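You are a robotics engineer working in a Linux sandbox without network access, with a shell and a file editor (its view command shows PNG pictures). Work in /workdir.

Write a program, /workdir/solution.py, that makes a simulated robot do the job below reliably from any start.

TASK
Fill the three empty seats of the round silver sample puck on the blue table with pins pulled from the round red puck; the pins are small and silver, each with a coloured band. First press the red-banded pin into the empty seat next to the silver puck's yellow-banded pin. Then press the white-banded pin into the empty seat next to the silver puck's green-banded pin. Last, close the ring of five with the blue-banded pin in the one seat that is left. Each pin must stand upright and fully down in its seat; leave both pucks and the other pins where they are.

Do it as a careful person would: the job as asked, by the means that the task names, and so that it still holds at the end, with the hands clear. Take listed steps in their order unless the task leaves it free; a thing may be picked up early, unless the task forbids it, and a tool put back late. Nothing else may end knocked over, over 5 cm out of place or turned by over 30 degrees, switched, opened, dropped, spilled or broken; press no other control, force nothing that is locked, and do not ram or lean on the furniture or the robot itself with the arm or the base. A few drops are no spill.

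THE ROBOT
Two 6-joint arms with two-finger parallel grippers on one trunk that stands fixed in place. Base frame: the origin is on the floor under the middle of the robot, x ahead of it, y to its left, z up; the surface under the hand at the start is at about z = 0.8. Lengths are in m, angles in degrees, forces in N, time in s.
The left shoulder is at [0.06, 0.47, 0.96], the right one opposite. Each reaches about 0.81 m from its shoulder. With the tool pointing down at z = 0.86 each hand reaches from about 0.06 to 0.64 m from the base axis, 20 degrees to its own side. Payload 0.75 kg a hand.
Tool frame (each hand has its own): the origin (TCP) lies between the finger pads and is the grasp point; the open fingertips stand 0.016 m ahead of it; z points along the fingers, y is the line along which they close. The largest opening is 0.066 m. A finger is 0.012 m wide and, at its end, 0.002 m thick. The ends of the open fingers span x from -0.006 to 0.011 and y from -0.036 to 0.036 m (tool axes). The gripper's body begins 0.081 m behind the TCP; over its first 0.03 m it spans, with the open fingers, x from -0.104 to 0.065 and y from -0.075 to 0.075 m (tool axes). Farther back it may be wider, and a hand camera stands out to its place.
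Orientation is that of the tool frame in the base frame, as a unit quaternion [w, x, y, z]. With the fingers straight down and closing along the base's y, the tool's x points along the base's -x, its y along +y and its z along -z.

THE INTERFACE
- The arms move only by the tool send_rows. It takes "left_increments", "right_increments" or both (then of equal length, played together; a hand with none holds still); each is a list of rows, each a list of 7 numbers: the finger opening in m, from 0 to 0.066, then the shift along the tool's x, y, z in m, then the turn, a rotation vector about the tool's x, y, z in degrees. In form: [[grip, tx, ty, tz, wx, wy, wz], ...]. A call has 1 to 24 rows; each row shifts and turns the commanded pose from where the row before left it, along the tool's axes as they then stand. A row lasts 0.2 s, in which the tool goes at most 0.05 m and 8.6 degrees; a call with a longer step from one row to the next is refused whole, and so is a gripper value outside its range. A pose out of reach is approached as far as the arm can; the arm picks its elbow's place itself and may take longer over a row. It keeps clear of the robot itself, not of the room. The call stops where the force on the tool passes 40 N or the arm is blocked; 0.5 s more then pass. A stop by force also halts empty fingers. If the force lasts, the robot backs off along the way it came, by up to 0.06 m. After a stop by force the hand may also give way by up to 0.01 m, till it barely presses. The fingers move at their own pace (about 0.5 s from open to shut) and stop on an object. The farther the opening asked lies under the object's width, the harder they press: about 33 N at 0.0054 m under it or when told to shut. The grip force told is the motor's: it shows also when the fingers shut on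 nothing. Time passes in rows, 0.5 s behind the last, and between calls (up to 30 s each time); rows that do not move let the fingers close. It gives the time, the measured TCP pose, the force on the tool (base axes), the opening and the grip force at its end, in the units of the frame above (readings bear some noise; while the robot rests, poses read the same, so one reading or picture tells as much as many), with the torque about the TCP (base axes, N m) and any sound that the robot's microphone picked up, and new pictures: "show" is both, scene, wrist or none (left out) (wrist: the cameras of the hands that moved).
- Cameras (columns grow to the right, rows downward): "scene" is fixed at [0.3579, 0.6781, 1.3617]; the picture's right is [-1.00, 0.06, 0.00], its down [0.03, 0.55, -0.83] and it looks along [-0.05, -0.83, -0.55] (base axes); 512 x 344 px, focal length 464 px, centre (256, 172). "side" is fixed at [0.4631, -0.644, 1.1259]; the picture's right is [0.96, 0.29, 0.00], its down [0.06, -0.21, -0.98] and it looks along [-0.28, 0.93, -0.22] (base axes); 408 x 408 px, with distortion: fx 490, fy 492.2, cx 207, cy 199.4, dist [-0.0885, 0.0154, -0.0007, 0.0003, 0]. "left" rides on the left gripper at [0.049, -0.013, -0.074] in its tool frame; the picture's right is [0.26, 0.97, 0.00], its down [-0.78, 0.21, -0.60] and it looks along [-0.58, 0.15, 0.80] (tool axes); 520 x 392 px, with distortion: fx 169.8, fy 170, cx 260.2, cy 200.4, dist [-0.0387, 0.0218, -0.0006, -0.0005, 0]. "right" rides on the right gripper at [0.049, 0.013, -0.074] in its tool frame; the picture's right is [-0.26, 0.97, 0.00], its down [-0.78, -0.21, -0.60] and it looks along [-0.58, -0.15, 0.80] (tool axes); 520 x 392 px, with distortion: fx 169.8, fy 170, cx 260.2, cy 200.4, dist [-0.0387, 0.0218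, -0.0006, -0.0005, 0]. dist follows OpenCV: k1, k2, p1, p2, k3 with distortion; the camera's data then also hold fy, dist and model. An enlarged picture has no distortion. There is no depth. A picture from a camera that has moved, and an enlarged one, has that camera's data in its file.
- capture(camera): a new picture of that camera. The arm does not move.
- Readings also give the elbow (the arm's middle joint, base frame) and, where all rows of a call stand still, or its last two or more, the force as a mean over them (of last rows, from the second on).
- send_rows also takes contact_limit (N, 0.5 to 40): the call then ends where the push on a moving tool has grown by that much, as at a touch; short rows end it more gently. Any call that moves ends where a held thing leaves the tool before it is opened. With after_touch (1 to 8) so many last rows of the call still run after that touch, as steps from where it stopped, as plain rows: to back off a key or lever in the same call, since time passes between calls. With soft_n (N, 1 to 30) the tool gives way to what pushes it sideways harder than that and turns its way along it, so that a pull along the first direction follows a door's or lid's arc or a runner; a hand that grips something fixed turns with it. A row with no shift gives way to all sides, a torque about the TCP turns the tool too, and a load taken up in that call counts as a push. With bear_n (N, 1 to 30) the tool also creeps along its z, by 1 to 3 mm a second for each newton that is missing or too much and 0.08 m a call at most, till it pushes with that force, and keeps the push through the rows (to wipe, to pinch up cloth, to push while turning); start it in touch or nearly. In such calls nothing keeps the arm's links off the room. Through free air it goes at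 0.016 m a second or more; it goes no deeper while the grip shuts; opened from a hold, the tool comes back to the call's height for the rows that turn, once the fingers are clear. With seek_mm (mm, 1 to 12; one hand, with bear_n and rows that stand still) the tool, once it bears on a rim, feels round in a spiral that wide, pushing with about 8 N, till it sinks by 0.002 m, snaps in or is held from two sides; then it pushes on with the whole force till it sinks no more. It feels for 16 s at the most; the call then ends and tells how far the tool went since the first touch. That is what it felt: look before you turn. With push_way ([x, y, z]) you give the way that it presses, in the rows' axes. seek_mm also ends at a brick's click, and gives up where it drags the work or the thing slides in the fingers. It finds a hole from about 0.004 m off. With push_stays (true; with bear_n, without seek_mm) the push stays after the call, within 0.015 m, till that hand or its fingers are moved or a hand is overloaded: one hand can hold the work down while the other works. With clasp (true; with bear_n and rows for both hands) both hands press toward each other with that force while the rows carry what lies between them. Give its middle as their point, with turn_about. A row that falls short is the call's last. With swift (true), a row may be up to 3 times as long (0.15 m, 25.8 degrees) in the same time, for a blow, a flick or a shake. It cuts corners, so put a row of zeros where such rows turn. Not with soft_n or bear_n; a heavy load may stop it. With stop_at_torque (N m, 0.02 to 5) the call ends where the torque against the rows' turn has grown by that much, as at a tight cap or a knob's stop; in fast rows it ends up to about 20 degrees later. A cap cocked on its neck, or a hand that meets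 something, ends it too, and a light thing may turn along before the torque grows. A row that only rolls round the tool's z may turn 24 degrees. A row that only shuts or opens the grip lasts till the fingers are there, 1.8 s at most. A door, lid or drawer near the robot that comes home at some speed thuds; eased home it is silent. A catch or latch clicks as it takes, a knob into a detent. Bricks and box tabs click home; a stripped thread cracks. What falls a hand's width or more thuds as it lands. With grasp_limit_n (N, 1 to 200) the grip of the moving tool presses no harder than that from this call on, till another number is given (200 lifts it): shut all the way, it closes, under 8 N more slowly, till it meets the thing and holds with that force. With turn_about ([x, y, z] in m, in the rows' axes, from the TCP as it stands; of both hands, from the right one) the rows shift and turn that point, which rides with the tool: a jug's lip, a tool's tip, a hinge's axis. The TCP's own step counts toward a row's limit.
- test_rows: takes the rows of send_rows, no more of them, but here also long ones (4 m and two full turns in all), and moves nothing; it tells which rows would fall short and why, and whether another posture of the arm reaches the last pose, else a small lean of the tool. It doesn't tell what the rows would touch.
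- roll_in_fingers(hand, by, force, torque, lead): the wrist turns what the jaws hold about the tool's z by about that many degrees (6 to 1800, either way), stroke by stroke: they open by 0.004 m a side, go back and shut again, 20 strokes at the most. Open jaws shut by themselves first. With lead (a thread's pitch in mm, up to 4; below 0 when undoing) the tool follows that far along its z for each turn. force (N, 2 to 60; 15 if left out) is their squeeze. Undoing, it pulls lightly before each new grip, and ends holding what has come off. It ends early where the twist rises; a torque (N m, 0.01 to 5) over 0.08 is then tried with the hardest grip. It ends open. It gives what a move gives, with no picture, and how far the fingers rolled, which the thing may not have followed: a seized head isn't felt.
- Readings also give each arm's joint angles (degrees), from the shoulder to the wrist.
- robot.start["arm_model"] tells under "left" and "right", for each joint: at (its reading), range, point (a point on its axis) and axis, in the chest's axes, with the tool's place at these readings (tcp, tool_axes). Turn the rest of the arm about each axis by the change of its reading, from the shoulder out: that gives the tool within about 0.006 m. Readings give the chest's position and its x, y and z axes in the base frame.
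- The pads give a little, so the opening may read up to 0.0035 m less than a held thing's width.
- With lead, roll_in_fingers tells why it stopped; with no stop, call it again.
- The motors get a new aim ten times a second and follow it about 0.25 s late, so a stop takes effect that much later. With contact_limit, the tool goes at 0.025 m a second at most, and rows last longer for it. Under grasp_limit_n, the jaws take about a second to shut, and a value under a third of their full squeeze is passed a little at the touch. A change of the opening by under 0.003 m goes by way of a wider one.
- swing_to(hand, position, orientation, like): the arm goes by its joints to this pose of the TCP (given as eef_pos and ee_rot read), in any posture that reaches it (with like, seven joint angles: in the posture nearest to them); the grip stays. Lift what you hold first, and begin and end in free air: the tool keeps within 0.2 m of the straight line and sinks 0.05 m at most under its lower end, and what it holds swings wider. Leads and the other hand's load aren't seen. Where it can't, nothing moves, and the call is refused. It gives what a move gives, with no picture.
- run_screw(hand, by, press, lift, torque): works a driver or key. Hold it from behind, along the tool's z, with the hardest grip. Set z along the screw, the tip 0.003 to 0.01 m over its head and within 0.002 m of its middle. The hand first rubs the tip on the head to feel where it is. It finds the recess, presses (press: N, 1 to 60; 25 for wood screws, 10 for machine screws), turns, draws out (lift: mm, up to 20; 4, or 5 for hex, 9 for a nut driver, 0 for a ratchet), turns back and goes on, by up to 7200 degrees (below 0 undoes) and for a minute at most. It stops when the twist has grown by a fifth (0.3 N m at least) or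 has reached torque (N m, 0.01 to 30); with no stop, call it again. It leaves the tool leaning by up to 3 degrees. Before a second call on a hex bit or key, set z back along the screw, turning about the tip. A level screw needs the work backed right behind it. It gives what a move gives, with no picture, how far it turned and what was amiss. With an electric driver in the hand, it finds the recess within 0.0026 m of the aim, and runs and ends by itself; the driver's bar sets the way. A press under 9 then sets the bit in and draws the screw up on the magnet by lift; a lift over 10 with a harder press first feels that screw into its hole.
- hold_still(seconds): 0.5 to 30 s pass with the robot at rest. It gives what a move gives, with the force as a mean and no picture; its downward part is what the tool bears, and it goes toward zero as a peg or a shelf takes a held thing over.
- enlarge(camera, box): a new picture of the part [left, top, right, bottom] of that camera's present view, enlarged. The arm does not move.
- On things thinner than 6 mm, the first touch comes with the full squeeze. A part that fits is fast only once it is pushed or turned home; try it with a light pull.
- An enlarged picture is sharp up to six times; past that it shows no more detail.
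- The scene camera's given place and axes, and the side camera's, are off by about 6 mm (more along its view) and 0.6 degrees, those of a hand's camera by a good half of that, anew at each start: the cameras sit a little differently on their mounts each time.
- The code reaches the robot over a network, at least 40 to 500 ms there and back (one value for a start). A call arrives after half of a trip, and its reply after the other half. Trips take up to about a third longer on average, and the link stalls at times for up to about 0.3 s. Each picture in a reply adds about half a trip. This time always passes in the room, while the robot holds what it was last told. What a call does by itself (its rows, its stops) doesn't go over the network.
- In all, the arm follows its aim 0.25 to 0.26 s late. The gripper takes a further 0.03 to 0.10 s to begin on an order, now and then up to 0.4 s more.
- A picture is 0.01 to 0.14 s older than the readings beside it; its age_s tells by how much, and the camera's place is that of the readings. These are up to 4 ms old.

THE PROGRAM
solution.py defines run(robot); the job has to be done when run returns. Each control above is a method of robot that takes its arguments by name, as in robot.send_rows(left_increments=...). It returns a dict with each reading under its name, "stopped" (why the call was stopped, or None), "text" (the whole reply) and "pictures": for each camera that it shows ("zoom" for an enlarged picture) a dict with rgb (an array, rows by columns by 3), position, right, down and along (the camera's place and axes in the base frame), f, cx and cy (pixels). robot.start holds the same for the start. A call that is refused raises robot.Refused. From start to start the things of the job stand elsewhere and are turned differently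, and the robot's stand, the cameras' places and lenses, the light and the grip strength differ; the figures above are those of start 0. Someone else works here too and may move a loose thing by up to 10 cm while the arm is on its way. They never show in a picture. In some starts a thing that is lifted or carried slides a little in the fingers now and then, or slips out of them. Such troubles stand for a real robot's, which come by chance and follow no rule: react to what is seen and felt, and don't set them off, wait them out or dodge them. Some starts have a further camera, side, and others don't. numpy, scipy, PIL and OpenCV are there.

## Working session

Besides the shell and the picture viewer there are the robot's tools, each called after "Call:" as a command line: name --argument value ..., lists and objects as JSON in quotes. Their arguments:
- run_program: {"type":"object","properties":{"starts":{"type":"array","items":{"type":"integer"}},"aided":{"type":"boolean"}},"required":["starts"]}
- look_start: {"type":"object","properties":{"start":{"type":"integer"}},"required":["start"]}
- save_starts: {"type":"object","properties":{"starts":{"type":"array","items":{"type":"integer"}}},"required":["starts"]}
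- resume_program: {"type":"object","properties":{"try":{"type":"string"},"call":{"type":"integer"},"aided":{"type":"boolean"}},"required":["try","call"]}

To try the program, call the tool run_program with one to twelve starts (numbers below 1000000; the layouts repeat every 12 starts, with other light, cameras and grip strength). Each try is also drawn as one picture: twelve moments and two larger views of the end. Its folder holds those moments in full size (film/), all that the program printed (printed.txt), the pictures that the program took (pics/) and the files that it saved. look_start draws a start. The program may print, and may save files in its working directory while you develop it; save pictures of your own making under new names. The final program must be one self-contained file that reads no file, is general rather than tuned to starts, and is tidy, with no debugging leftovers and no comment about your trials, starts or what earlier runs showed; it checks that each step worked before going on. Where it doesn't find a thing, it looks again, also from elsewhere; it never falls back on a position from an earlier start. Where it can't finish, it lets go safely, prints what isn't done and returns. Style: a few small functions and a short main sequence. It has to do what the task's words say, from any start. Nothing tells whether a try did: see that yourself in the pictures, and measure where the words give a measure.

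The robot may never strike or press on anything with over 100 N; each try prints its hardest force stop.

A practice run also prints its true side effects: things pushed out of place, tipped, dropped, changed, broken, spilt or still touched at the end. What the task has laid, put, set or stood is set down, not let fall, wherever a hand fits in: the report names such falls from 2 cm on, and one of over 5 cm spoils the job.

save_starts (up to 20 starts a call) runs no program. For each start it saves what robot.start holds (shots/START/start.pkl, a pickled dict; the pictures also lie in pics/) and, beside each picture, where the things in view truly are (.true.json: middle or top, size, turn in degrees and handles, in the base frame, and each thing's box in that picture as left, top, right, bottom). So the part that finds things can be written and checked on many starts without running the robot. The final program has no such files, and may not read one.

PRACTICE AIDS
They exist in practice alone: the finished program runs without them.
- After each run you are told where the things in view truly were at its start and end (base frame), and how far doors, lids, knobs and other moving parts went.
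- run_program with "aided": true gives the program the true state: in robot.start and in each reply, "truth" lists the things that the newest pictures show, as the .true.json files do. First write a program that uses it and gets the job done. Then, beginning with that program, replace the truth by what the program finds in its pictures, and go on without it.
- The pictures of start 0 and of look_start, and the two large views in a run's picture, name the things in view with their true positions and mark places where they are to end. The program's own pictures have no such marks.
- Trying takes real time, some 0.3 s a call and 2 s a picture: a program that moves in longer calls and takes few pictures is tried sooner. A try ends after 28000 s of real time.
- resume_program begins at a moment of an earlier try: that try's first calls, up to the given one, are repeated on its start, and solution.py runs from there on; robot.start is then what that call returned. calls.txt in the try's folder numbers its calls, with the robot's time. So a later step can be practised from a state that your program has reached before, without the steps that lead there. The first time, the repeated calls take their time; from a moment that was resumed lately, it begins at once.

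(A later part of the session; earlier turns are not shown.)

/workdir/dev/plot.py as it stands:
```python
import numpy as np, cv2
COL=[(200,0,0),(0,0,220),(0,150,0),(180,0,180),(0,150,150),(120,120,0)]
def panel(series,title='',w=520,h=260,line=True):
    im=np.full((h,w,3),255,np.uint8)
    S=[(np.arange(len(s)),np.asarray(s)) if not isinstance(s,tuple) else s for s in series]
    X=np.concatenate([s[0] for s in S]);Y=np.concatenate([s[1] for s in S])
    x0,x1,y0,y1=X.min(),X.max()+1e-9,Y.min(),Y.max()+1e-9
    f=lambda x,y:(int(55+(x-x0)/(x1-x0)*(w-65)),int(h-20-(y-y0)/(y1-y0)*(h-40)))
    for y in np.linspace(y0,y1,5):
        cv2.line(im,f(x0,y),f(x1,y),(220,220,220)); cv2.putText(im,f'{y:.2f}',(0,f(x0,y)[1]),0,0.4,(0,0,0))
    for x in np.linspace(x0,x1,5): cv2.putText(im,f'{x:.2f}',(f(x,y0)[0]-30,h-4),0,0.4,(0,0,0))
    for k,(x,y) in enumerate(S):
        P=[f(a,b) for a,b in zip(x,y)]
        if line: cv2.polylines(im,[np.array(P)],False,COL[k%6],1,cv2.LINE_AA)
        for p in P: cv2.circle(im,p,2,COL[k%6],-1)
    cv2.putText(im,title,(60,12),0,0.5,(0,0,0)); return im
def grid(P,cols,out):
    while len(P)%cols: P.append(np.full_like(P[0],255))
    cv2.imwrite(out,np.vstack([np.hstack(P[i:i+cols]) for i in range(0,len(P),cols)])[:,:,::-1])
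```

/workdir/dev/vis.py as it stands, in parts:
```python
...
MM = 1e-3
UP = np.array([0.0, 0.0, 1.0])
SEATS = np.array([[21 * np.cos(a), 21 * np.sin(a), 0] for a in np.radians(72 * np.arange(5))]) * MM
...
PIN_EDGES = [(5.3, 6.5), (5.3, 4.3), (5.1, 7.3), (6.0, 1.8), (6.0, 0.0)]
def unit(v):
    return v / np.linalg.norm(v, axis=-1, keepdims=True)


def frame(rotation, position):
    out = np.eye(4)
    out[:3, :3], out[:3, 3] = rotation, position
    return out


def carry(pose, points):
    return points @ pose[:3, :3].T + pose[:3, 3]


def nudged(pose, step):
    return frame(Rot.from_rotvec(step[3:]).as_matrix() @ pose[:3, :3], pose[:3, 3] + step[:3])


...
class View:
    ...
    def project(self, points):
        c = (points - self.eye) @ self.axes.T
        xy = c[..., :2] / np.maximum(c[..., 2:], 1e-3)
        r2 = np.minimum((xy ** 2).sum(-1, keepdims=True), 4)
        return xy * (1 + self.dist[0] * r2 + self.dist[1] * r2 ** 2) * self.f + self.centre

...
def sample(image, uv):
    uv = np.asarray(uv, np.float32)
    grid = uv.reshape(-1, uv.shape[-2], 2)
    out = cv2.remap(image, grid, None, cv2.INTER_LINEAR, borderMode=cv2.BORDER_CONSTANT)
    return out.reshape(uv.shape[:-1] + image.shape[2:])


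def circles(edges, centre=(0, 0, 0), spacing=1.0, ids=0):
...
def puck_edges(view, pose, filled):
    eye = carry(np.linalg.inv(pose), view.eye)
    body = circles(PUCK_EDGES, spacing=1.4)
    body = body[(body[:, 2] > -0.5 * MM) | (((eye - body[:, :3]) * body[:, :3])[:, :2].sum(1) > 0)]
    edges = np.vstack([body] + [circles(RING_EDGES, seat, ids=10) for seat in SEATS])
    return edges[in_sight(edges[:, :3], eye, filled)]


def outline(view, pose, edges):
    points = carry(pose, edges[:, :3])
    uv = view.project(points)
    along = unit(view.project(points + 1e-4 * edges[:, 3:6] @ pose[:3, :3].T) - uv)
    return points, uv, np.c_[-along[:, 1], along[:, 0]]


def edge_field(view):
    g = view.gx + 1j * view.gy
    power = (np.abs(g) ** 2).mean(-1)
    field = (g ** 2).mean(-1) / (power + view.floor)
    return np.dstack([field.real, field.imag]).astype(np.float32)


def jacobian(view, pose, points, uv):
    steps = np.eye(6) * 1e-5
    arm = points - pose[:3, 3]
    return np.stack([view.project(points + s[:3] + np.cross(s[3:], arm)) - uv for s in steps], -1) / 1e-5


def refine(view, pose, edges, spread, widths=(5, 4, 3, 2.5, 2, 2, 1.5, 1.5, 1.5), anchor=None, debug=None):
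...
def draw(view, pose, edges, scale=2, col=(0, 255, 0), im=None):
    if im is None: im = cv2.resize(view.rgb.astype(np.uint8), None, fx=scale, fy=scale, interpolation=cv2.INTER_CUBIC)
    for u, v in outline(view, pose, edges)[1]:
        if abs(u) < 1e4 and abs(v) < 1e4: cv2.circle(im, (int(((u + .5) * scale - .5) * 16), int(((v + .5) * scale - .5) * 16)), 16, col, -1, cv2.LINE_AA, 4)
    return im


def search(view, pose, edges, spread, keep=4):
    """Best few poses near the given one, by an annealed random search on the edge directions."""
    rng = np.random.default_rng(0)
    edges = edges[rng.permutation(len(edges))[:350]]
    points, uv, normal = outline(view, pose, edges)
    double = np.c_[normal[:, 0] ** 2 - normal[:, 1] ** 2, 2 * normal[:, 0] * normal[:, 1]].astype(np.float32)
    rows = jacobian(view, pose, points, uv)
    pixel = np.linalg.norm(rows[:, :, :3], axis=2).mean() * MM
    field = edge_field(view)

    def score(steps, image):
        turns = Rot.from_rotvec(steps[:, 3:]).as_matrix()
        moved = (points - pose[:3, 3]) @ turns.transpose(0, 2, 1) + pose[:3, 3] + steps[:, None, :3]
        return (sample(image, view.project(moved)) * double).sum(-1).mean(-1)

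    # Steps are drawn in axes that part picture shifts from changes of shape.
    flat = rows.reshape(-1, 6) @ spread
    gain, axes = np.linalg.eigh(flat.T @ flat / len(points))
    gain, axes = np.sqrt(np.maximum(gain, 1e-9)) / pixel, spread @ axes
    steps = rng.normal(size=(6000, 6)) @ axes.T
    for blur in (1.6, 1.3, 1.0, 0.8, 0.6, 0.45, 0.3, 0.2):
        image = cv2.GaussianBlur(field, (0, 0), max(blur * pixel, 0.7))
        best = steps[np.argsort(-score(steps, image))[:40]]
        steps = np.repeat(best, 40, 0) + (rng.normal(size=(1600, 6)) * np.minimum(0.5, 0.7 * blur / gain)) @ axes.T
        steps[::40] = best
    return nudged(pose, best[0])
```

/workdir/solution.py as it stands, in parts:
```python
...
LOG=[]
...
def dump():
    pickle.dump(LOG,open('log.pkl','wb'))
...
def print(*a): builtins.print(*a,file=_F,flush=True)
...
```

View /workdir/pics/a.png

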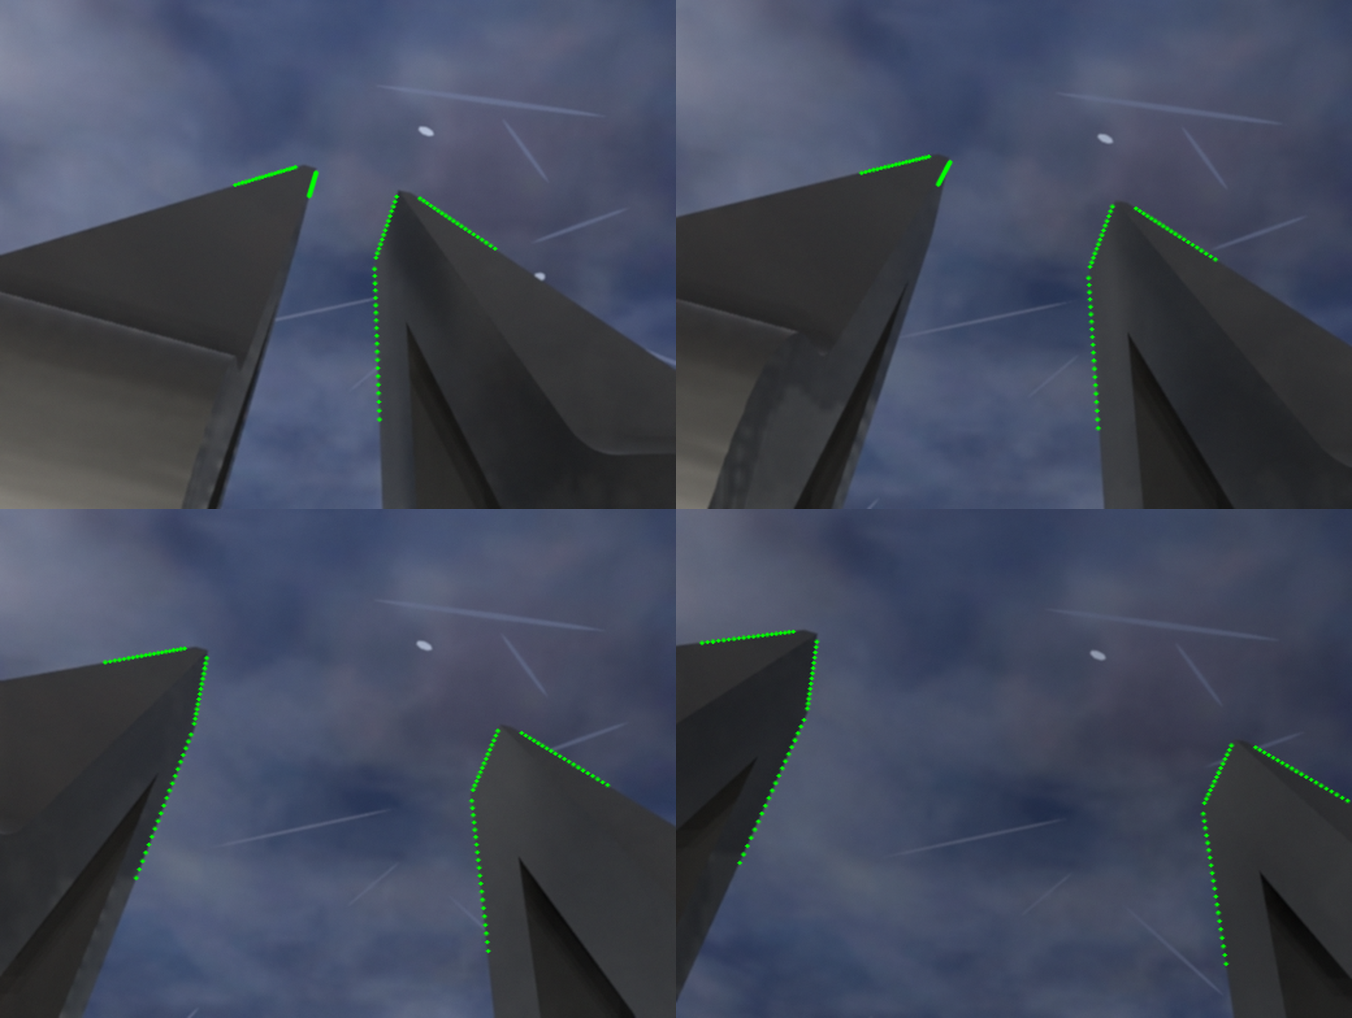

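```bash
cd /workdir; python3 - <<'E'
s=open('dev/vis.py').read()
s=s[:s.index("def search")]+'''def search(view, pose, edges, spread, count=6000, blurs=(1.6, 1.3, 1.0, 0.8, 0.6, 0.45, 0.3, 0.2)):
    rng = np.random.default_rng(0)
    edges = edges[rng.permutation(len(edges))[:350]]
    points, uv, normal = outline(view, pose, edges)
    double = np.c_[normal[:, 0] ** 2 - normal[:, 1] ** 2, 2 * normal[:, 0] * normal[:, 1]].astype(np.float32)
    rows = jacobian(view, pose, points, uv)
    pixel = np.linalg.norm(rows[:, :, :3], axis=2).mean() * MM
    field = edge_field(view)

    def score(steps, image):
        turns = Rot.from_rotvec(steps[:, 3:]).as_matrix()
        moved = (points - pose[:3, 3]) @ turns.transpose(0, 2, 1) + pose[:3, 3] + steps[:, None, :3]
        return (sample(image, view.project(moved)) * double).sum(-1).mean(-1)

    flat = rows.reshape(-1, 6) @ spread
    gain, axes = np.linalg.eigh(flat.T @ flat / len(points))
    gain, axes = np.sqrt(np.maximum(gain, 1e-9)) / pixel, spread @ axes
    steps = rng.normal(size=(count, 6)) @ axes.T
    steps[0] = 0
    for blur in blurs:
        image = cv2.GaussianBlur(field, (0, 0), max(blur * pixel, 0.7))
        best = steps[np.argsort(-score(steps, image))[:count // 150]]
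        steps = np.repeat(best, 40, 0)
        steps += (rng.normal(size=steps.shape) * np.minimum(0.5, 0.7 * blur / gain)) @ axes.T
        steps[::40] = best
    return nudged(pose, best[0])


def line(start, way, first, last, count):
    way = unit(np.array(way, float))
    points = (np.array(start) + np.linspace(first, last, count)[:, None] * way) * MM
    return np.c_[points, np.tile(way, (count, 1)), np.zeros(count)]


def finger_edges(gap):
    y = gap / MM / 2 - 0.19
    return np.vstack([edge for s in (1, -1) for edge in (
        line((4.885, s * (y + 2.1), 0), (0.195, s * 0.452, -1), 1, 16, 40),
        line((4.885, s * y, 0), (-1, 0, 0), 0.7, 9.1, 30),
        line((-4.885, s * y, 0), (-0.349, s * 0.096, -1), 1, 18, 40))])


def pin_edges(view, pose):
    eye = unit(carry(np.linalg.inv(pose), view.eye))
    side = unit(np.cross(UP, eye))
    rims = circles(PIN_EDGES, spacing=0.4, ids=20)
    facing = (rims[:, :2] * eye[:2]).sum(1) > 0
    rims = rims[facing | (rims[:, 6] == 22)]
    needle = [line(s * 0.42 * side, UP, 11, 19, 20) for s in (1, -1)]
    return np.vstack([rims] + needle)
'''
open('dev/vis.py','w').write(s)
E
cat > dev/arm.py <<'E'


MOVING = [0, 1, 3, 4, 5, 6]


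def between(a, b):
    """The shift and turn, in base axes, that lead from pose a to pose b."""
    return np.r_[b[:3, 3] - a[:3, 3], Rot.from_matrix(b[:3, :3] @ a[:3, :3].T).as_rotvec()]


class Arm:
    def __init__(self, robot, hand):
        self.robot, self.hand = robot, hand
        start = robot.start
        model = start["arm_model"][hand]
        chest = frame(np.array(start["chest axes"]).T, start["chest position"])
        self.zero = np.radians(model["at"])[MOVING]
        self.pivots = carry(chest, np.array(model["point"])[MOVING])
        self.axes = unit(np.array(model["axis"])[MOVING] @ chest[:3, :3].T)
        self.tool = chest @ frame(Rot.from_matrix(np.array(model["tool_axes"]).T).as_matrix(), model["tcp"])
        self.read(start)
        self.aim, self.grip = self.pose, 0.066
        camera = View(start["pictures"][hand])
        self.lens = start["pictures"][hand]
        self.mount = np.linalg.inv(self.pose) @ frame(camera.axes.T, camera.eye)
        self.band = np.radians([[0, 0.17], [-0.6, 1.2], [0, 0.5], [0, 0.17], [0, 0.3], [0, 0.17]])
        self.doubt = np.radians([[0.2, 0.07], [0.5, 0.3], [0.4, 0.2], [0.4, 0.07], [0.4, 0.1], [0.4, 0.07]])
        self.doubt = self.doubt[:, :, None] ** 2 * np.eye(2)

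    def forward(self, q):
        link, columns = np.eye(4), []
        for axis, pivot, angle in zip(self.axes, self.pivots, q - self.zero):
            columns.append((link[:3, :3] @ axis, carry(link, pivot)))
            turn = Rot.from_rotvec(axis * angle).as_matrix()
            link = link @ frame(turn, pivot - turn @ pivot)
        pose = link @ self.tool
        return pose, np.array([np.r_[np.cross(a, pose[:3, 3] - p), a] for a, p in columns]).T

    def inverse(self, goal, q):
        for _ in range(50):
            pose, jac = self.forward(q)
            step = np.linalg.solve(jac.T @ jac + 1e-6 * np.eye(6), jac.T @ between(pose, goal))
            q = q + step * min(1, 0.2 / (np.abs(step).max() + 1e-12))
            if np.abs(step).max() < 1e-6:
                break
        return q

    def read(self, reply):
        w, x, y, z = reply[self.hand + "_ee_rot"]
        told = frame(Rot.from_quat([x, y, z, w]).as_matrix(), reply[self.hand + "_eef_pos"])
        q = np.radians(reply[self.hand + "_joint angles"])[MOVING]
        pose, jac = self.forward(q)
        scale = np.array([6, 6, 6, 0.75, 0.75, 0.75])
        jac = jac * scale[:, None]
        self.q = q + np.linalg.solve(jac.T @ jac + np.eye(6), jac.T @ (scale * between(pose, told)))
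        self.pose = self.forward(self.q)[0]
        self.gap = reply[self.hand + "_finger_gap"]
        self.reply = reply

    def send(self, poses, **options):
        rows = []
        for pose in poses:
            step = np.linalg.inv(self.aim) @ pose
            rows.append([self.grip, *step[:3, 3].tolist(), *Rot.from_matrix(step[:3, :3]).as_rotvec(True).tolist()])
            self.aim = pose
        for first in range(0, len(rows), 24):
            self.read(self.robot.send_rows(**{self.hand + "_increments": rows[first:first + 24]}, show="none", **options))
            if self.reply["stopped"]:
                self.aim = self.pose
                return False
        return True

    def move(self, goal, pace=0.02, learn=True):
        step = between(self.pose, goal)
        count = int(np.ceil(max(np.linalg.norm(step[:3]) / pace, np.linalg.norm(step[3:]) / 0.08, 1)))
        path = [self.q]
        for k in range(1, count + 1):
            path.append(self.inverse(nudged(self.pose, step * k / count), path[-1]))
        ways = np.diff(path, axis=0)
        ways = np.sign(ways) * (np.abs(ways) * count > np.radians(0.012))
        middle, half = self.band.T
        aims = [q + middle + way * half for q, way in zip(path, np.vstack([ways[:1], ways]))]
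        done = self.send([self.forward(q)[0] for q in aims + aims[-1:] * 2 + [path[-1] + middle]])
        if done and learn:
            self.learn(ways[-1], path[-1] - self.q, path[-1] - path[0])
        self.dbg = (path[-1] - path[0], self.q - path[-1])
        return done

    def learn(self, ways, short, travel):
        self.doubt[:, 0, 0] += np.radians(0.015) ** 2 + (0.015 * np.abs(travel).max()) ** 2
        self.doubt[:, 1, 1] += np.radians(0.005) ** 2 + (0.004 * np.abs(travel).max()) ** 2
        for j in np.flatnonzero(ways):
            h = np.array([1, ways[j]])
            gain = self.doubt[j] @ h / (h @ self.doubt[j] @ h + np.radians(0.035) ** 2)
            self.band[j] += gain * short[j]
            self.doubt[j] -= np.outer(gain, h @ self.doubt[j])

    def set_grip(self, opening, rows=4):
        self.grip = opening
        self.send([self.aim] * rows)

    def camera(self):
        pose = self.pose @ self.mount
        right, down, along = pose[:3, :3].T
        return View({**self.lens, "position": pose[:3, 3], "right": right, "down": down, "along": along})


def enlarge(robot, name, camera, points, margin=1.1):
    uv = camera.project(points)
    low, high = uv.min(0), uv.max(0)
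    size = camera.size * np.clip(((high - low) / camera.size).max() * margin, 1 / 6, 1)
    corner = np.clip((low + high - size) / 2, 0, camera.size - size)
    box = np.r_[np.ceil(corner), np.floor(corner + size)].astype(int).tolist()
    return View(robot.enlarge(camera=name, box=box)["pictures"]["zoom"])


def spread(shift, turn):
    return np.diag(np.r_[np.ones(3) * shift * MM, np.ones(3) * np.radians(turn)])


def attitude(azimuth, tilt):
    return Rot.from_euler("ZY", [azimuth, 180 - tilt], degrees=True).as_matrix()
E
cat > dev/hook.py <<'E'


import builtins, pickle, time
np.set_printoptions(precision=2, suppress=True, linewidth=220)
_F = open('out.txt', 'w'); LOG = []
def dbg(*a): builtins.print(*a, file=_F, flush=True)
def thing(T, name, near=None):
    L = [t for t in T if t['name'] == name]
    if near is not None: L.sort(key=lambda t: np.linalg.norm(np.array(t.get('centre', t.get('top'))) - near))
    return L[0]
class Spy:
    def __init__(s, robot): s._r = robot; s.start = robot.start; s.Refused = robot.Refused; LOG.append(('start', {}, robot.start))
    def __getattr__(s, n):
        def f(**kw):
            r = getattr(s._r, n)(**kw); LOG.append((n, kw, r))
            if r.get('stopped') or 'sound' in r['text'] or 'heard' in r['text']: dbg('   !!', len(LOG) - 1, n, r.get('stopped'), [l for l in r['text'].split('\n') if not l.startswith(('left_', 'right_', 'chest', 'truth'))])
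            return r
        return f
_run = run
def run(robot):
    try: _run(Spy(robot))
    finally: pickle.dump(LOG, open('log.pkl', 'wb'))
E
cat > dev/e5.py <<'E'

def mmdeg(s): return np.r_[s[:3]*1e3,np.degrees(s[3:])]
RIM=circles([(33.5,0),(30,5)],spacing=5)[:,:3]
def run(robot):
    T=robot.start['truth']
    t=thing(T,'red sample puck'); puck=frame(Rot.from_euler('z',t['yaw'],degrees=True).as_matrix(),[*t['centre'][:2],0.822])
    h='left'; B=Arm(robot,'right'); B.move(frame(attitude(0,0),[0.27,-0.42,1.08]),0.03)
    A=Arm(robot,h); sh=A.pivots[1]; d=puck[:3,3]-sh; az=np.degrees(np.arctan2(d[1],d[0])); th=34
    R=attitude(az,th); out=unit(d*[1,1,0])
    A.grip=0.05
    A.move(frame(R,puck[:3,3]+[0,0,0.11]-0.03*out),0.025); dbg(np.degrees(A.dbg[1]))
    A.move(frame(R,puck[:3,3]+[0,0,0.07]-0.02*out)); dbg(np.degrees(A.dbg[1]))
    g0=A.pose@frame(np.eye(3),[0.0025,0,0.016]); E=finger_edges(A.gap)
    v=enlarge(robot,h,A.camera(),carry(g0,E[:,:3]),1.3)
    S=spread(3,0.3); g=search(v,g0,E,S); g,q=refine(v,g,E,S,anchor=g0); cv2.imwrite('fing.png',draw(v,g,E)[:,:,::-1])
    cam=lambda v:frame(v.axes.T,v.eye)
    tip=np.linalg.inv(cam(v))@g; dbg('tip',q,g0[:3,:3].T@between(g0,g)[:3]*1e3,mmdeg(between(g0,g))[3:])
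    A.set_grip(0.016)
    filled=[1]*5
    def look(puck,S,**kw):
        v=enlarge(robot,h,A.camera(),carry(puck,RIM),1.15)
        P=search(v,puck,puck_edges(v,puck,filled),S,**kw); P,q=refine(v,P,puck_edges(v,P,filled),S,anchor=puck,widths=(3,2.5,2,2,1.5,1.5,1.5,1.5))
        return v,P,q
    v,P,q=look(puck,spread(8,3.5)); dbg('first',q,mmdeg(between(puck,P))); puck=P
    Rloc=puck[:3,:3].T@R; Rloc=attitude(az-t['yaw'],th)
    def want(off):
        W=frame(Rloc,SEATS[1]+np.array(off)*MM)
        W[:3,3]-=Rloc@[4.9*MM,0,0]
        return W
    for off,n in (((0,0,32),3),((0,0,25),3),((2,0,25),2),((2,2,25),2),((0,0,26),2),((0,0,25),2),((0.5,-0.5,24.5),2),((0,0,12),3),((0,0,7),3),((0,0,4.5),3)):
        for i in range(n):
            G=cam(v)@tip; goal=puck@want(off)@np.linalg.inv(G)@A.pose
            before=A.pose; A.move(goal,0.004)
            v,P,q=look(puck,spread(1.5,0.7),count=1200,blurs=(0.8,0.6,0.4,0.25))
            err=between(P@want(off),cam(v)@tip)
            dbg(off,'q%.2f'%q,'vis',mmdeg(err),'read',mmdeg(between(goal,A.pose))[:3],'puck',mmdeg(between(puck,P)),'dq',np.degrees(A.dbg[0]),'miss',np.degrees(A.dbg[1]))
            puck=P
        dbg('   band',np.degrees(A.band).T.ravel())
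    A.move(nudged(A.pose,np.r_[0,0,0.05,0,0,0]),0.005)
E
cat dev/vis.py dev/arm.py dev/e5.py dev/hook.py > solution.py; python3 -c "
import sys; sys.path.insert(0,'dev'); exec(open('dev/vis.py').read()+open('dev/arm.py').read()); print(attitude(0,30).round(2),attitude(-40,0).round(2))"
```

```text
[[-0.87  0.    0.5 ]
 [ 0.    1.    0.  ]
 [-0.5   0.   -0.87]] [[-0.77  0.64  0.  ]
 [ 0.64  0.77 -0.  ]
 [-0.   -0.   -1.  ]]
```

Call:
run_program --starts '[1]' --aided true

```text
start 1: the program ran to its end; ended at 78 s after 57 calls; force stops 1, the hardest at 40 N; side effects: none; picture: runs/006_start1/film.png
truly, at the start (base frame, m): red sample pin middle [0.485, -0.082, 0.831], turned -90.0 degrees; seat of the silver sample puck top [0.559, 0.055, 0.822], turned -23.0 degrees; white sample pin middle [0.465, -0.067, 0.831], turned -90.0 degrees; seat of the silver sample puck top [0.568, 0.016, 0.822], turned -23.0 degrees; blue sample pin middle [0.505, -0.067, 0.831], turned -90.0 degrees; seat of the silver sample puck top [0.55, 0.032, 0.822], turned -23.0 degrees; yellow sample pin middle [0.473, -0.044, 0.831], turned -90.0 degrees; red sample puck middle [0.485, -0.061, 0.812], turned -90.0 degrees; green sample pin middle [0.497, -0.044, 0.831], turned -90.0 degrees; yellow sample pin middle [0.584, 0.053, 0.831], turned -23.0 degrees; silver sample puck middle [0.57, 0.037, 0.812], turned -23.0 degrees; green sample pin middle [0.589, 0.029, 0.831], turned -23.0 degrees
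truly, at the end (base frame, m): red sample pin middle [0.485, -0.083, 0.831], turned -90.0 degrees; seat of the silver sample puck top [0.559, 0.055, 0.822], turned -23.0 degrees; white sample pin middle [0.466, -0.068, 0.831], turned -90.0 degrees; seat of the silver sample puck top [0.568, 0.016, 0.822], turned -23.0 degrees; blue sample pin middle [0.506, -0.068, 0.831], turned -90.0 degrees; seat of the silver sample puck top [0.55, 0.032, 0.822], turned -23.0 degrees; green sample pin middle [0.498, -0.045, 0.831], turned -90.0 degrees; yellow sample pin middle [0.473, -0.045, 0.831], turned -90.0 degrees; red sample puck middle [0.486, -0.062, 0.812], turned -90.0 degrees; green sample pin middle [0.589, 0.029, 0.831], turned -23.0 degrees; silver sample puck middle [0.57, 0.037, 0.812], turned -23.0 degrees; yellow sample pin middle [0.584, 0.053, 0.831], turned -23.0 degrees; tool head middle [0.705, -0.254, 0.825], turned 147.0 degrees; right shutter button middle [0.838, -0.06, 0.863], slid to -0.0 (shut 0.0, open 0.003); scan button middle [0.838, -0.15, 0.863], slid to -0.0 (shut 0.0, open 0.003); left shutter button middle [0.838, 0.03, 0.863], slid to -0.0 (shut 0.0, open 0.003)
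truly, parts that move: right shutter button slides from 0 (shut) to 3 (open) mm: -0 at the start, -0 to -0 on the way, -0 at the end; left shutter button slides from 0 (shut) to 3 (open) mm: -0 at the start, -0 to -0 on the way, -0 at the end; scan button slides from 0 (shut) to 3 (open) mm: -0 at the start, -0 to -0 on the way, -0 at the end
```

```bash
cd /workdir; R=$(ls -d runs/*|tail -1); cat $R/out.txt | sed 's/  */ /g'
```

```text
[-0.17 0.1 -0.49 0.19 0.39 -0.25]
[ 0.11 0.12 -0.18 -0.03 0.12 0.03]
tip 0.9445287460895667 [ 1.03 -4.29 1.6 ] [-0.14 0.2 0.12]
first 0.6531004479762114 [-3.82 -4.85 1.41 -2.76 2.55 3.46]
(0, 0, 32) q0.67 vis [-1.54 0.33 -2.28 0.1 0.41 0.42] read [-1.91 -1.2 -1.17] puck [-0.12 -1.18 1.15 -0.12 -0.09 -0.19] dq [ -1.8 10.86 -17.31 2.36 5.95 1.59] miss [0.18 0.08 0.03 0.03 0.03 0.38]
(0, 0, 32) q0.68 vis [ 2.36 1.54 -1.72 0.26 -0.13 0.02] read [ 2.53 1.44 -1.36] puck [-0.22 -0.2 0.12 -0.09 -0.07 -0.06] dq [-0.1 0.02 -0.35 0.12 0. -0.65] miss [-0.21 0.26 -0.26 -0.11 -0.01 -0.25]
 !! 11 send_rows stopped in row 5 (left hand): the force on the tool passed its limit at 40 N (the readings are from after the stop); the commanded pose is now the measured one ['time: 22.3', "left joints allow a turn about the tool's z of: [170.0, -170.0]", 'stops so far: 1, the hardest at 40 N', 'stopped in row 5 (left hand): the force on the tool passed its limit at 40 N (the readings are from after the stop); the commanded pose is now the measured one']
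(0, 0, 32) q0.66 vis [-0.24 0.64 -6.57 0. 0.1 0.02] read [-0.07 0.99 -6.81] puck [0.21 0.48 0.06 0.05 0.07 0.01] dq [ 0.19 -0.34 0.39 0.16 -0.16 0.18] miss [-0.09 0.22 0.81 0.22 -0.83 -0.17]
 band [ 0.05 -0.99 0.69 -0.14 -0.48 -0. 0.11 1.16 0.44 0.15 0.32 0. ]
(0, 0, 25) q0.66 vis [ 0.25 -0.43 2.92 0.03 -0.37 0.04] read [-0.04 -0.49 3.18] puck [-0.08 -0.36 -0.18 -0.02 0.01 -0. ] dq [ 0.09 0.22 -0.33 -0.14 0.03 0.1 ] miss [ 0.13 -0.24 -0.07 -0.47 0.09 0.28]
(0, 0, 25) q0.65 vis [-1.19 0.56 0.74 0.29 0.04 0.02] read [-0.91 0.44 0.62] puck [-0.11 0.4 0.08 0.05 0. 0.03] dq [-0.11 0.2 0.08 0.45 -0.06 -0.26] miss [ 0.11 -0.21 0.22 -0.35 0.16 0.29]
(0, 0, 25) q0.66 vis [ 0.6 -1.15 2.46 -0.42 -0.31 0.15] read [ 0.31 -0.98 2.33] puck [-0.19 -0.1 -0.04 -0.01 0.01 -0.02] dq [-0.11 0.22 -0.19 0.29 -0.28 -0.22] miss [ 0.06 -0.21 0.13 -0.09 -0.38 0.19]
 band [-0.06 -0.74 0.57 0.22 -0.47 -0.26 0.08 1.19 0.35 0.01 0.29 0.03]
(2, 0, 25) q0.66 vis [ 0.08 1.2 5.19 0.01 -0.26 -0.21] read [-0.38 0.94 5.07] puck [ 0. -0.16 0.11 -0.04 -0.04 -0.03] dq [ 0.07 0.84 -1.41 -0.02 1.09 -0.03] miss [-0.04 -0.85 0.77 0.05 -0.14 -0.34]
(2, 0, 25) q0.66 vis [-0.56 -1.75 2.02 -0.5 -0.01 -0.21] read [-0.23 -1.15 1.96] puck [0.09 0.04 0. 0.01 0.03 0.01] dq [ 0.06 0.76 -0.55 0.02 -0.06 0.33] miss [-0.02 -0.14 0.04 0.46 -0.22 -0.35]
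 band [-0.04 -0.29 0.25 0.03 -0.33 0.03 0.09 1.23 0.44 -0.05 0.28 0.07]
(2, 2, 25) q0.66 vis [-0.51 0.11 3.28 -0.19 -0.01 0.11] read [-0.72 -0.17 3.31] puck [-0.09 -0.06 -0.14 -0.01 -0.09 -0.01] dq [-0.17 0.62 -0.97 -0.41 0.74 0.16] miss [ 0.05 -0.56 0.55 0.02 -0.25 0.23]
(2, 2, 25) q0.65 vis [ 0.42 1.1 -4.7 0.36 0.22 0.13] read [ 1.01 1.13 -4.6 ] puck [0.59 0.12 0.28 0.01 0.09 0. ] dq [-0.02 0.5 -0.41 -0.04 0.06 -0.14] miss [-0.11 0.65 -0.59 -0.07 0.41 -0.04]
 band [-0.02 -0.31 0.24 0.04 -0.37 -0.05 0.09 1.22 0.45 -0.05 0.28 0.03]
(0, 0, 26) q0.65 vis [-0.3 0.74 -6.24 0.21 -0.01 0.12] read [-0.03 1.05 -5.97] puck [ 0.06 0.5 -0.25 -0. 0.03 0.02] dq [ 0.09 -1.63 2.28 0.15 -1.06 -0.14] miss [-0.01 0.18 0.72 -0.17 -0.72 0.21]
(0, 0, 26) q0.68 vis [ 1.27 0.25 5.22 -0.1 0.16 0.16] read [ 0.3 -0.02 4.4 ] puck [-0.75 -0.78 0.07 -0.02 -0.11 -0.03] dq [-0.04 -0.2 -0.75 0.25 0.8 -0.19] miss [-0.02 -0.1 -0.66 -0.04 0.79 0.19]
 band [-0.01 -0.37 0.13 0.15 -0.32 -0.24 0.09 1.29 0.16 -0.03 0.05 0.06]
(0, 0, 25) q0.66 vis [-0.23 0.56 -4.52 0.18 0.16 -0.01] read [ 0.77 0.73 -3.93] puck [ 0.74 0.56 -0.06 0.05 0.09 0.01] dq [ 0.14 0.05 1.1 -0.13 -1.18 -0.08] miss [-0.12 0.4 -0.12 0.16 -0.06 -0.21]
(0, 0, 25) q0.65 vis [-1.52 1. -9.11 0.28 0.18 -0.01] read [-1.2 0.89 -8.54] puck [0.31 0.14 0.11 0.05 0. 0.04] dq [ 0.02 -0.29 -0.22 -0.05 0.26 0.07] miss [ 0.05 0.26 1.01 -0.07 -0.93 0.11]
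 band [ 0.03 -0.63 -0.2 0.11 0.05 -0.2 0.1 1.23 0.35 -0.01 0.18 0.03]
(0.5, -0.5, 24.5) q0.65 vis [ 0.92 -0.56 1.91 -0.26 -0. 0.02] read [ 0.24 -0.79 1.65] puck [-0.71 -0.44 -0.02 -0.05 -0.01 -0.07] dq [ 0.01 -0.13 -1.28 -0.02 1.08 0.09] miss [-0.02 0. -0.23 0.22 0.03 -0.05]
(0.5, -0.5, 24.5) q0.65 vis [-0.32 -0.56 0.72 -0.05 0.01 -0.04] read [-0.24 -0.48 0.52] puck [-0.03 -0.01 -0.2 0.03 0.03 0.05] dq [ 0.08 -0.08 0.43 -0.22 -0.16 0.1 ] miss [ 0.04 0.01 -0.11 0. 0.05 -0.05]
 band [ 0.01 -0.63 -0.06 0.01 0.02 -0.16 0.1 1.23 0.34 0.01 0.18 0.04]
(0, 0, 12) q0.64 vis [ 0.01 -0.23 5.53 0.07 -0.23 -0.03] read [0.17 0.07 5.01] puck [0.46 0.63 0.23 0.01 0. 0.02] dq [-0.03 0.71 1.15 0.04 -1.83 -0.1 ] miss [ 0.03 -0.31 -0.36 -0.23 0.63 0.11]
(0, 0, 12) q0.65 vis [ 1.85 -1.06 7.2 -0.38 -0.43 0.04] read [ 1.59 -0.97 8.3 ] puck [-0.13 -0.36 -0.21 -0.04 0. -0.03] dq [-0.08 0.36 0.33 0.32 -0.6 -0.15] miss [-0.04 -0.3 -0.82 -0.07 0.62 0.02]
(0, 0, 12) q0.62 vis [-1.73 -0.53 -4.86 0.03 0.36 -0.15] read [-1.02 0.23 -5.24] puck [0.61 0.6 0.26 0.07 0. 0.02] dq [ 0.04 0.27 0.63 0.11 -0.33 -0.04] miss [-0.02 0.36 0.18 0.35 -0.17 -0.34]
 band [ 0.02 -0.49 0.38 0.03 -0.47 -0.1 0.1 1.29 0.42 0.03 0.27 0.03]
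(0, 0, 7) q0.61 vis [-1.29 1.13 -1.35 0.21 0.25 0.05] read [-0.82 0.64 -1.73] puck [ 0.38 -0.07 -0.2 0.01 -0. -0.21] dq [-0.02 0.01 0.1 -0.38 -0.38 0.22] miss [-0.02 -0.07 0.4 0.18 -0.12 -0.21]
(0, 0, 7) q0.62 vis [-0.41 0.81 1.29 0.15 0.09 0.03] read [-0.31 0.84 1.2 ] puck [-0.05 -0.04 -0.19 0. -0.01 -0.01] dq [-0.02 0.2 -0.53 -0.02 0.01 -0.07] miss [-0.01 -0.22 0.12 -0.09 0.27 0.09]
(0, 0, 7) q0.63 vis [ 0.93 -0.35 1.32 -0.03 -0.27 0.04] read [ 0.79 -0.6 1.47] puck [ 0.05 -0.24 0.19 -0.02 0.01 -0.03] dq [ 0. 0.23 -0.13 0.07 -0.28 -0.07] miss [ 0.02 0.04 -0.27 -0.17 -0. 0.08]
 band [ 0.03 -0.42 0.27 0.05 -0.43 -0.07 0.1 1.31 0.4 0.08 0.27 0.09]
(0, 0, 4.5) q0.60 vis [-0.18 -0.14 -0.62 -0.12 -0.1 0.1 ] read [ 0.02 0.03 -0.72] puck [ 0.28 0.44 -0.03 0.03 0.05 0. ] dq [-0. 0.15 0.38 0.27 -0.32 -0.14] miss [ 0.02 -0.08 0.34 -0.07 -0.4 0.13]
(0, 0, 4.5) q0.60 vis [-0.57 0.15 -0.58 -0.08 0.14 0.06] read [-0.64 0.24 -0.55] puck [-0.14 0.03 0.05 0.01 -0.01 0.01] dq [-0.04 0.13 -0.44 0.09 0.47 -0.16] miss [-0. -0.13 0.34 0.15 -0.16 0.07]
(0, 0, 4.5) q0.61 vis [-0.51 0.49 -0.68 -0.18 -0.19 0.2 ] read [-0.2 0.25 -0.84] puck [ 0.6 -0.59 -0.15 -0.01 0.03 -0.16] dq [ 0. 0.11 -0.33 -0.14 0.19 -0.03] miss [ 0.02 -0.1 0.37 -0.1 -0.31 0.02]
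 band [ 0.03 -0.31 -0.08 0.06 -0.11 -0.14 0.1 1.32 0.42 0.06 0.33 0.1 ]
```

```bash
cd /workdir; cat > dev/an3.py <<'E'
import sys,pickle; sys.path.insert(0,'dev'); exec(open('dev/vis.py').read()+open('dev/arm.py').read())
np.set_printoptions(precision=2,suppress=True,linewidth=220)
L=pickle.load(open(sys.argv[1]+'/log.pkl','rb')); h=sys.argv[2]
class Rb: start=L[0][2]
A=Arm(Rb,h); aim=A.pose
for i,(n,kw,r) in enumerate(L):
    if n=='send_rows' and h+'_increments' in kw:
        q0=A.q; Q=[]
        for row in kw[h+'_increments']:
            aim=aim@frame(Rot.from_rotvec(row[4:],degrees=True).as_matrix(),row[1:4]); Q.append(A.inverse(aim,A.q))
        A.read(r); d=lambda x:np.degrees(x)[[1,2,4]]
        if r['stopped']: aim=A.pose
        print(i,len(Q),'t',r['time'],'q',d(A.q),'moved',d(A.q-q0),'kick-q',d(Q[-2]-A.q),'rest-q',d(Q[-1]-A.q),'F',r[h+'_force'],[l[:90] for l in r['text'].split('\n') if not l.startswith(('left','right','chest','truth','time','stops so'))])
E
python3 dev/an3.py runs/006_start1 left | sed 's/  */ /g'
```

```text
2 18 t 7.8 q [41.35 57.61 47.1 ] moved [ 24.85 -7.19 -52.41] kick-q [ 0.5 -0.01 -0.69] rest-q [-0.7 0.49 -0.39] F [5.9, -6.5, 1.9] []
3 7 t 9.8 q [45.92 57.29 42.9 ] moved [ 4.57 -0.33 -4.2 ] kick-q [ 0.38 0.17 -0.81] rest-q [-0.81 0.62 -0.48] F [7.7, -9.8, 0.6] []
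5 4 t 12.8 q [45.92 57.5 42.6 ] moved [ 0. 0.22 -0.29] kick-q [-0.81 0.41 -0.19] rest-q [-0.81 0.41 -0.19] F [10.4, -14.2, 1.6] []
7 15 t 18.2 q [56.85 40.22 48.59] moved [ 10.93 -17.29 5.98] kick-q [ 0.32 0.11 -0.16] rest-q [-0.86 0.55 -0.49] F [-13.6, 15.2, -2.2] []
9 5 t 20.3 q [57.14 39.62 48.58] moved [ 0.28 -0.6 -0. ] kick-q [ 0.06 0.37 -0.47] rest-q [-1.11 0.81 -0.47] F [16.1, -16.9, 2.1] []
11 5 t 22.3 q [57.02 40.81 47.59] moved [-0.12 1.19 -0.99] kick-q [-2.37 0.32 0.03] rest-q [-1.21 -0.12 0.35] F [10.9, -13.5, 2.0] ['stopped in row 5 (left hand): the force on the tool passed its limit at 40 N (the readings']
13 5 t 24.4 q [57. 40.41 47.71] moved [-0.02 -0.4 0.12] kick-q [ 0.42 0.33 -0.25] rest-q [-0.75 0.76 -0.57] F [16.0, -19.4, 1.3] []
15 5 t 26.5 q [57. 40.71 47.81] moved [-0.01 0.3 0.1 ] kick-q [ 0.49 0.93 -0.98] rest-q [-0.68 0.5 -0.67] F [-14.0, 15.9, -4.3] []
17 5 t 28.6 q [57.01 40.66 47.15] moved [ 0.02 -0.05 -0.66] kick-q [ 0.58 0.15 -0.59] rest-q [-0.6 0.48 -0.21] F [2.3, -1.6, -1.6] []
19 5 t 30.8 q [57. 40.02 48.1 ] moved [-0.01 -0.64 0.95] kick-q [ 1.3 -0.55 -0.04] rest-q [ 0.11 -0.2 -0.33] F [-17.3, 22.0, -2.2] []
21 6 t 33.2 q [57.62 39.52 47.82] moved [ 0.62 -0.51 -0.28] kick-q [ 1.01 -0.22 -0.51] rest-q [-0.21 0.22 -0.19] F [0.3, -2.3, -0.9] []
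23 5 t 35.4 q [57.68 39.1 48.31] moved [ 0.06 -0.42 0.49] kick-q [ 1.49 -0.75 0.2 ] rest-q [ 0.26 -0.31 -0.08] F [-18.7, 21.5, -1.3] []
25 5 t 37.6 q [58.83 38.1 48.79] moved [ 1.15 -1. 0.48] kick-q [ 0.53 0.14 -0.32] rest-q [-0.72 0.61 -0.64] F [14.2, -13.6, 0.7] []
27 6 t 40.0 q [57.38 41.1 47.01] moved [-1.45 3. -1.78] kick-q [-1.72 -0.04 0.07] rest-q [-0.49 -0.48 0.35] F [19.9, -22.8, 0.1] []
29 6 t 42.5 q [57.08 39.7 48.6 ] moved [-0.3 -1.4 1.59] kick-q [-1.61 0.22 -0.59] rest-q [-0.3 0.51 -0.77] F [-16.4, 17.9, -4.0] []
31 6 t 44.9 q [57.53 40.68 47.36] moved [ 0.45 0.99 -1.24] kick-q [ 0.52 0.41 -0.31] rest-q [-0.77 0.24 -0.26] F [5.6, -6.9, -1.6] []
33 6 t 47.3 q [57.5 41.48 46.69] moved [-0.03 0.8 -0.67] kick-q [-1.98 -1.02 0.67] rest-q [-0.79 -0.84 0.63] F [21.3, -25.8, -2.3] []
35 7 t 49.9 q [57.37 39.97 47.8 ] moved [-0.13 -1.51 1.11] kick-q [-1.86 -0.31 0.2 ] rest-q [-0.63 0.03 0.03] F [17.5, -20.8, 0.2] []
37 5 t 52.1 q [57.31 40.3 47.69] moved [-0.07 0.33 -0.11] kick-q [-1.87 0.33 -0.19] rest-q [-0.64 0. -0.01] F [-4.2, 4.5, -3.1] []
39 8 t 55.0 q [57.71 41.08 46.49] moved [ 0.41 0.79 -1.19] kick-q [ 0.91 0.64 -0.8 ] rest-q [-0.33 0.3 -0.61] F [-15.4, 18.0, -2.7] []
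41 6 t 57.6 q [57.77 40.6 46.52] moved [ 0.06 -0.48 0.02] kick-q [ 1.11 1.31 -1.15] rest-q [-0.18 0.93 -0.91] F [6.7, -7.0, 2.6] []
43 6 t 60.0 q [58.4 41.41 46.01] moved [ 0.63 0.81 -0.5 ] kick-q [ 0.6 0.7 -0.65] rest-q [-0.72 0.26 -0.37] F [13.9, -16.3, -1.1] []
45 5 t 62.1 q [58.34 41.91 45.51] moved [-0.06 0.5 -0.5 ] kick-q [-0.42 0.39 -0.62] rest-q [-0.42 -0.03 -0.35] F [-13.9, 16.8, -4.1] []
47 5 t 64.3 q [58.32 41.5 45.79] moved [-0.01 -0.41 0.28] kick-q [ 1.02 -0.29 -0.7 ] rest-q [-0.28 0.11 -0.7 ] F [-14.5, 17.3, -2.9] []
49 5 t 66.6 q [58.59 41.1 45.51] moved [ 0.27 -0.4 -0.28] kick-q [ 0.87 0.03 -0.69] rest-q [-0.44 0.46 -0.43] F [4.3, -4.7, -1.1] []
51 5 t 68.9 q [58.66 41.82 44.79] moved [ 0.07 0.72 -0.72] kick-q [ 0.97 0.33 -0.3 ] rest-q [-0.34 -0.07 -0.03] F [-5.7, 7.1, -2.5] []
53 5 t 71.1 q [58.66 41.72 45.11] moved [ 0. -0.1 0.32] kick-q [ 1.05 -0.53 0.13] rest-q [-0.26 -0.18 -0.13] F [10.4, -11.3, -1.0] []
55 5 t 73.5 q [58.67 41.77 44.98] moved [ 0.01 0.05 -0.13] kick-q [ 1.07 -0.72 0.39] rest-q [-0.24 -0.33 0.1 ] F [16.9, -19.3, 4.1] []
57 15 t 77.8 q [56.93 35.82 52.82] moved [-1.75 -5.95 7.84] kick-q [-2.23 0.42 -0.25] rest-q [-0.91 0.84 -0.58] F [5.5, -8.0, 1.1] []
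```

```bash
cd /workdir; cat > dev/e6.py <<'E'

def run(robot):
    h='left'; B=Arm(robot,'right'); B.move(frame(attitude(0,0),[0.27,-0.42,1.08]),0.03)
    A=Arm(robot,h); sh=A.pivots[1]; p=np.array([0.48,-0.04,0.90]); d=p-sh; az=np.degrees(np.arctan2(d[1],d[0]))
    R=attitude(az,34); out=unit(d*[1,1,0]); lat=np.cross(UP,out)
    A.move(frame(R,p+[0,0,0.03]),0.025)
    A.read(robot.swing_to(hand=h,position=p.tolist(),orientation=np.roll(Rot.from_matrix(R).as_quat(),1).tolist(),like=A.reply[h+'_joint angles']))
    A.aim=frame(R,p); D=[]
    def go(dp):
        A.send([nudged(A.aim,np.r_[dp,0,0,0])]); D.append((A.aim,A.pose,A.inverse(A.aim,A.q),A.q,A.reply[h+'_force'],A.reply['time']))
    go(out*0.003+lat*0.003-UP*0.005)
    for i in range(25): go(out*0.00015+lat*0.00015)
    for i in range(12): go(-out*0.00015-lat*0.00015)
    for k in range(4):
        for s in (1,-1): go(s*(-out*0.008-lat*0.008))
    for k in range(4):
        for s in (1,-1): go(s*UP*0.012); go(UP*0)
    for k in range(4):
        for s in (1,-1): go(s*UP*0.04)
    pickle.dump(D,open('d.pkl','wb'))
    dbg(robot.test_rows(left_increments=[[0.02,0,0,0.001,0,0,0]])['text'])
E
cat dev/vis.py dev/arm.py dev/e6.py dev/hook.py > solution.py
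cat > dev/an4.py <<'E'
import sys,pickle; sys.path.insert(0,'dev')
from plot import *
D=pickle.load(open(sys.argv[1]+'/d.pkl','rb'))
a=np.array([d[0][:3,3] for d in D])*1e3; p=np.array([d[1][:3,3] for d in D])*1e3; qa=np.degrees([d[2] for d in D]); q=np.degrees([d[3] for d in D]); F=np.array([d[4] for d in D])
z=D[0][0][:3,2]; o=z*[1,1,0]; o/=np.linalg.norm(o); M=np.array([o,np.cross([0,0,1],o),[0,0,1]]); a0=a[0].copy(); a=(a-a0)@M.T; p=(p-a0)@M.T; F=F@M.T
grid([panel([a[:,i],p[:,i]],['out','lat','z'][i]) for i in range(3)]+[panel([qa[:,i]-q[:,i]],f'cmd-q{i}') for i in range(6)]+[panel([F[:,i]],f'F{i}') for i in range(3)],3,'pics/a.png')
E
```

```text
(no output)
```

Call:
run_program --starts '[1]'

```text
start 1: the program ran to its end; ended at 65 s after 74 calls; force stops 0; side effects: none; picture: runs/007_start1/film.png
truly, at the start (base frame, m): red sample pin middle [0.485, -0.082, 0.831], turned -90.0 degrees; seat of the silver sample puck top [0.559, 0.055, 0.822], turned -23.0 degrees; white sample pin middle [0.465, -0.067, 0.831], turned -90.0 degrees; seat of the silver sample puck top [0.568, 0.016, 0.822], turned -23.0 degrees; blue sample pin middle [0.505, -0.067, 0.831], turned -90.0 degrees; seat of the silver sample puck top [0.55, 0.032, 0.822], turned -23.0 degrees; yellow sample pin middle [0.473, -0.044, 0.831], turned -90.0 degrees; red sample puck middle [0.485, -0.061, 0.812], turned -90.0 degrees; green sample pin middle [0.497, -0.044, 0.831], turned -90.0 degrees; yellow sample pin middle [0.584, 0.053, 0.831], turned -23.0 degrees; silver sample puck middle [0.57, 0.037, 0.812], turned -23.0 degrees; green sample pin middle [0.589, 0.029, 0.831], turned -23.0 degrees
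truly, at the end (base frame, m): red sample pin middle [0.485, -0.082, 0.831], turned -90.0 degrees; seat of the silver sample puck top [0.559, 0.055, 0.822], turned -23.0 degrees; white sample pin middle [0.465, -0.067, 0.831], turned -90.0 degrees; seat of the silver sample puck top [0.568, 0.016, 0.822], turned -23.0 degrees; blue sample pin middle [0.505, -0.067, 0.831], turned -90.0 degrees; seat of the silver sample puck top [0.55, 0.032, 0.822], turned -23.0 degrees; yellow sample pin middle [0.473, -0.044, 0.831], turned -90.0 degrees; green sample pin middle [0.497, -0.044, 0.831], turned -90.0 degrees; red sample puck middle [0.485, -0.061, 0.812], turned -90.0 degrees; silver sample puck middle [0.57, 0.037, 0.812], turned -23.0 degrees; green sample pin middle [0.589, 0.029, 0.831], turned -23.0 degrees; yellow sample pin middle [0.584, 0.053, 0.831], turned -23.0 degrees; tool head middle [0.705, -0.254, 0.825], turned 147.0 degrees; right shutter button middle [0.838, -0.06, 0.863], slid to -0.0 (shut 0.0, open 0.003); left shutter button middle [0.838, 0.03, 0.863], slid to -0.0 (shut 0.0, open 0.003); scan button middle [0.838, -0.15, 0.863], slid to -0.0 (shut 0.0, open 0.003)
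truly, parts that move: right shutter button slides from 0 (shut) to 3 (open) mm: -0 at the start, -0 to -0 on the way, -0 at the end; left shutter button slides from 0 (shut) to 3 (open) mm: -0 at the start, -0 to -0 on the way, -0 at the end; scan button slides from 0 (shut) to 3 (open) mm: -0 at the start, -0 to -0 on the way, -0 at the end
```

```bash
cd /workdir; R=$(ls -d runs/*|tail -1); cat $R/out.txt | cut -c1-400; python3 dev/an4.py $R
```

```text
every row is in reach
```

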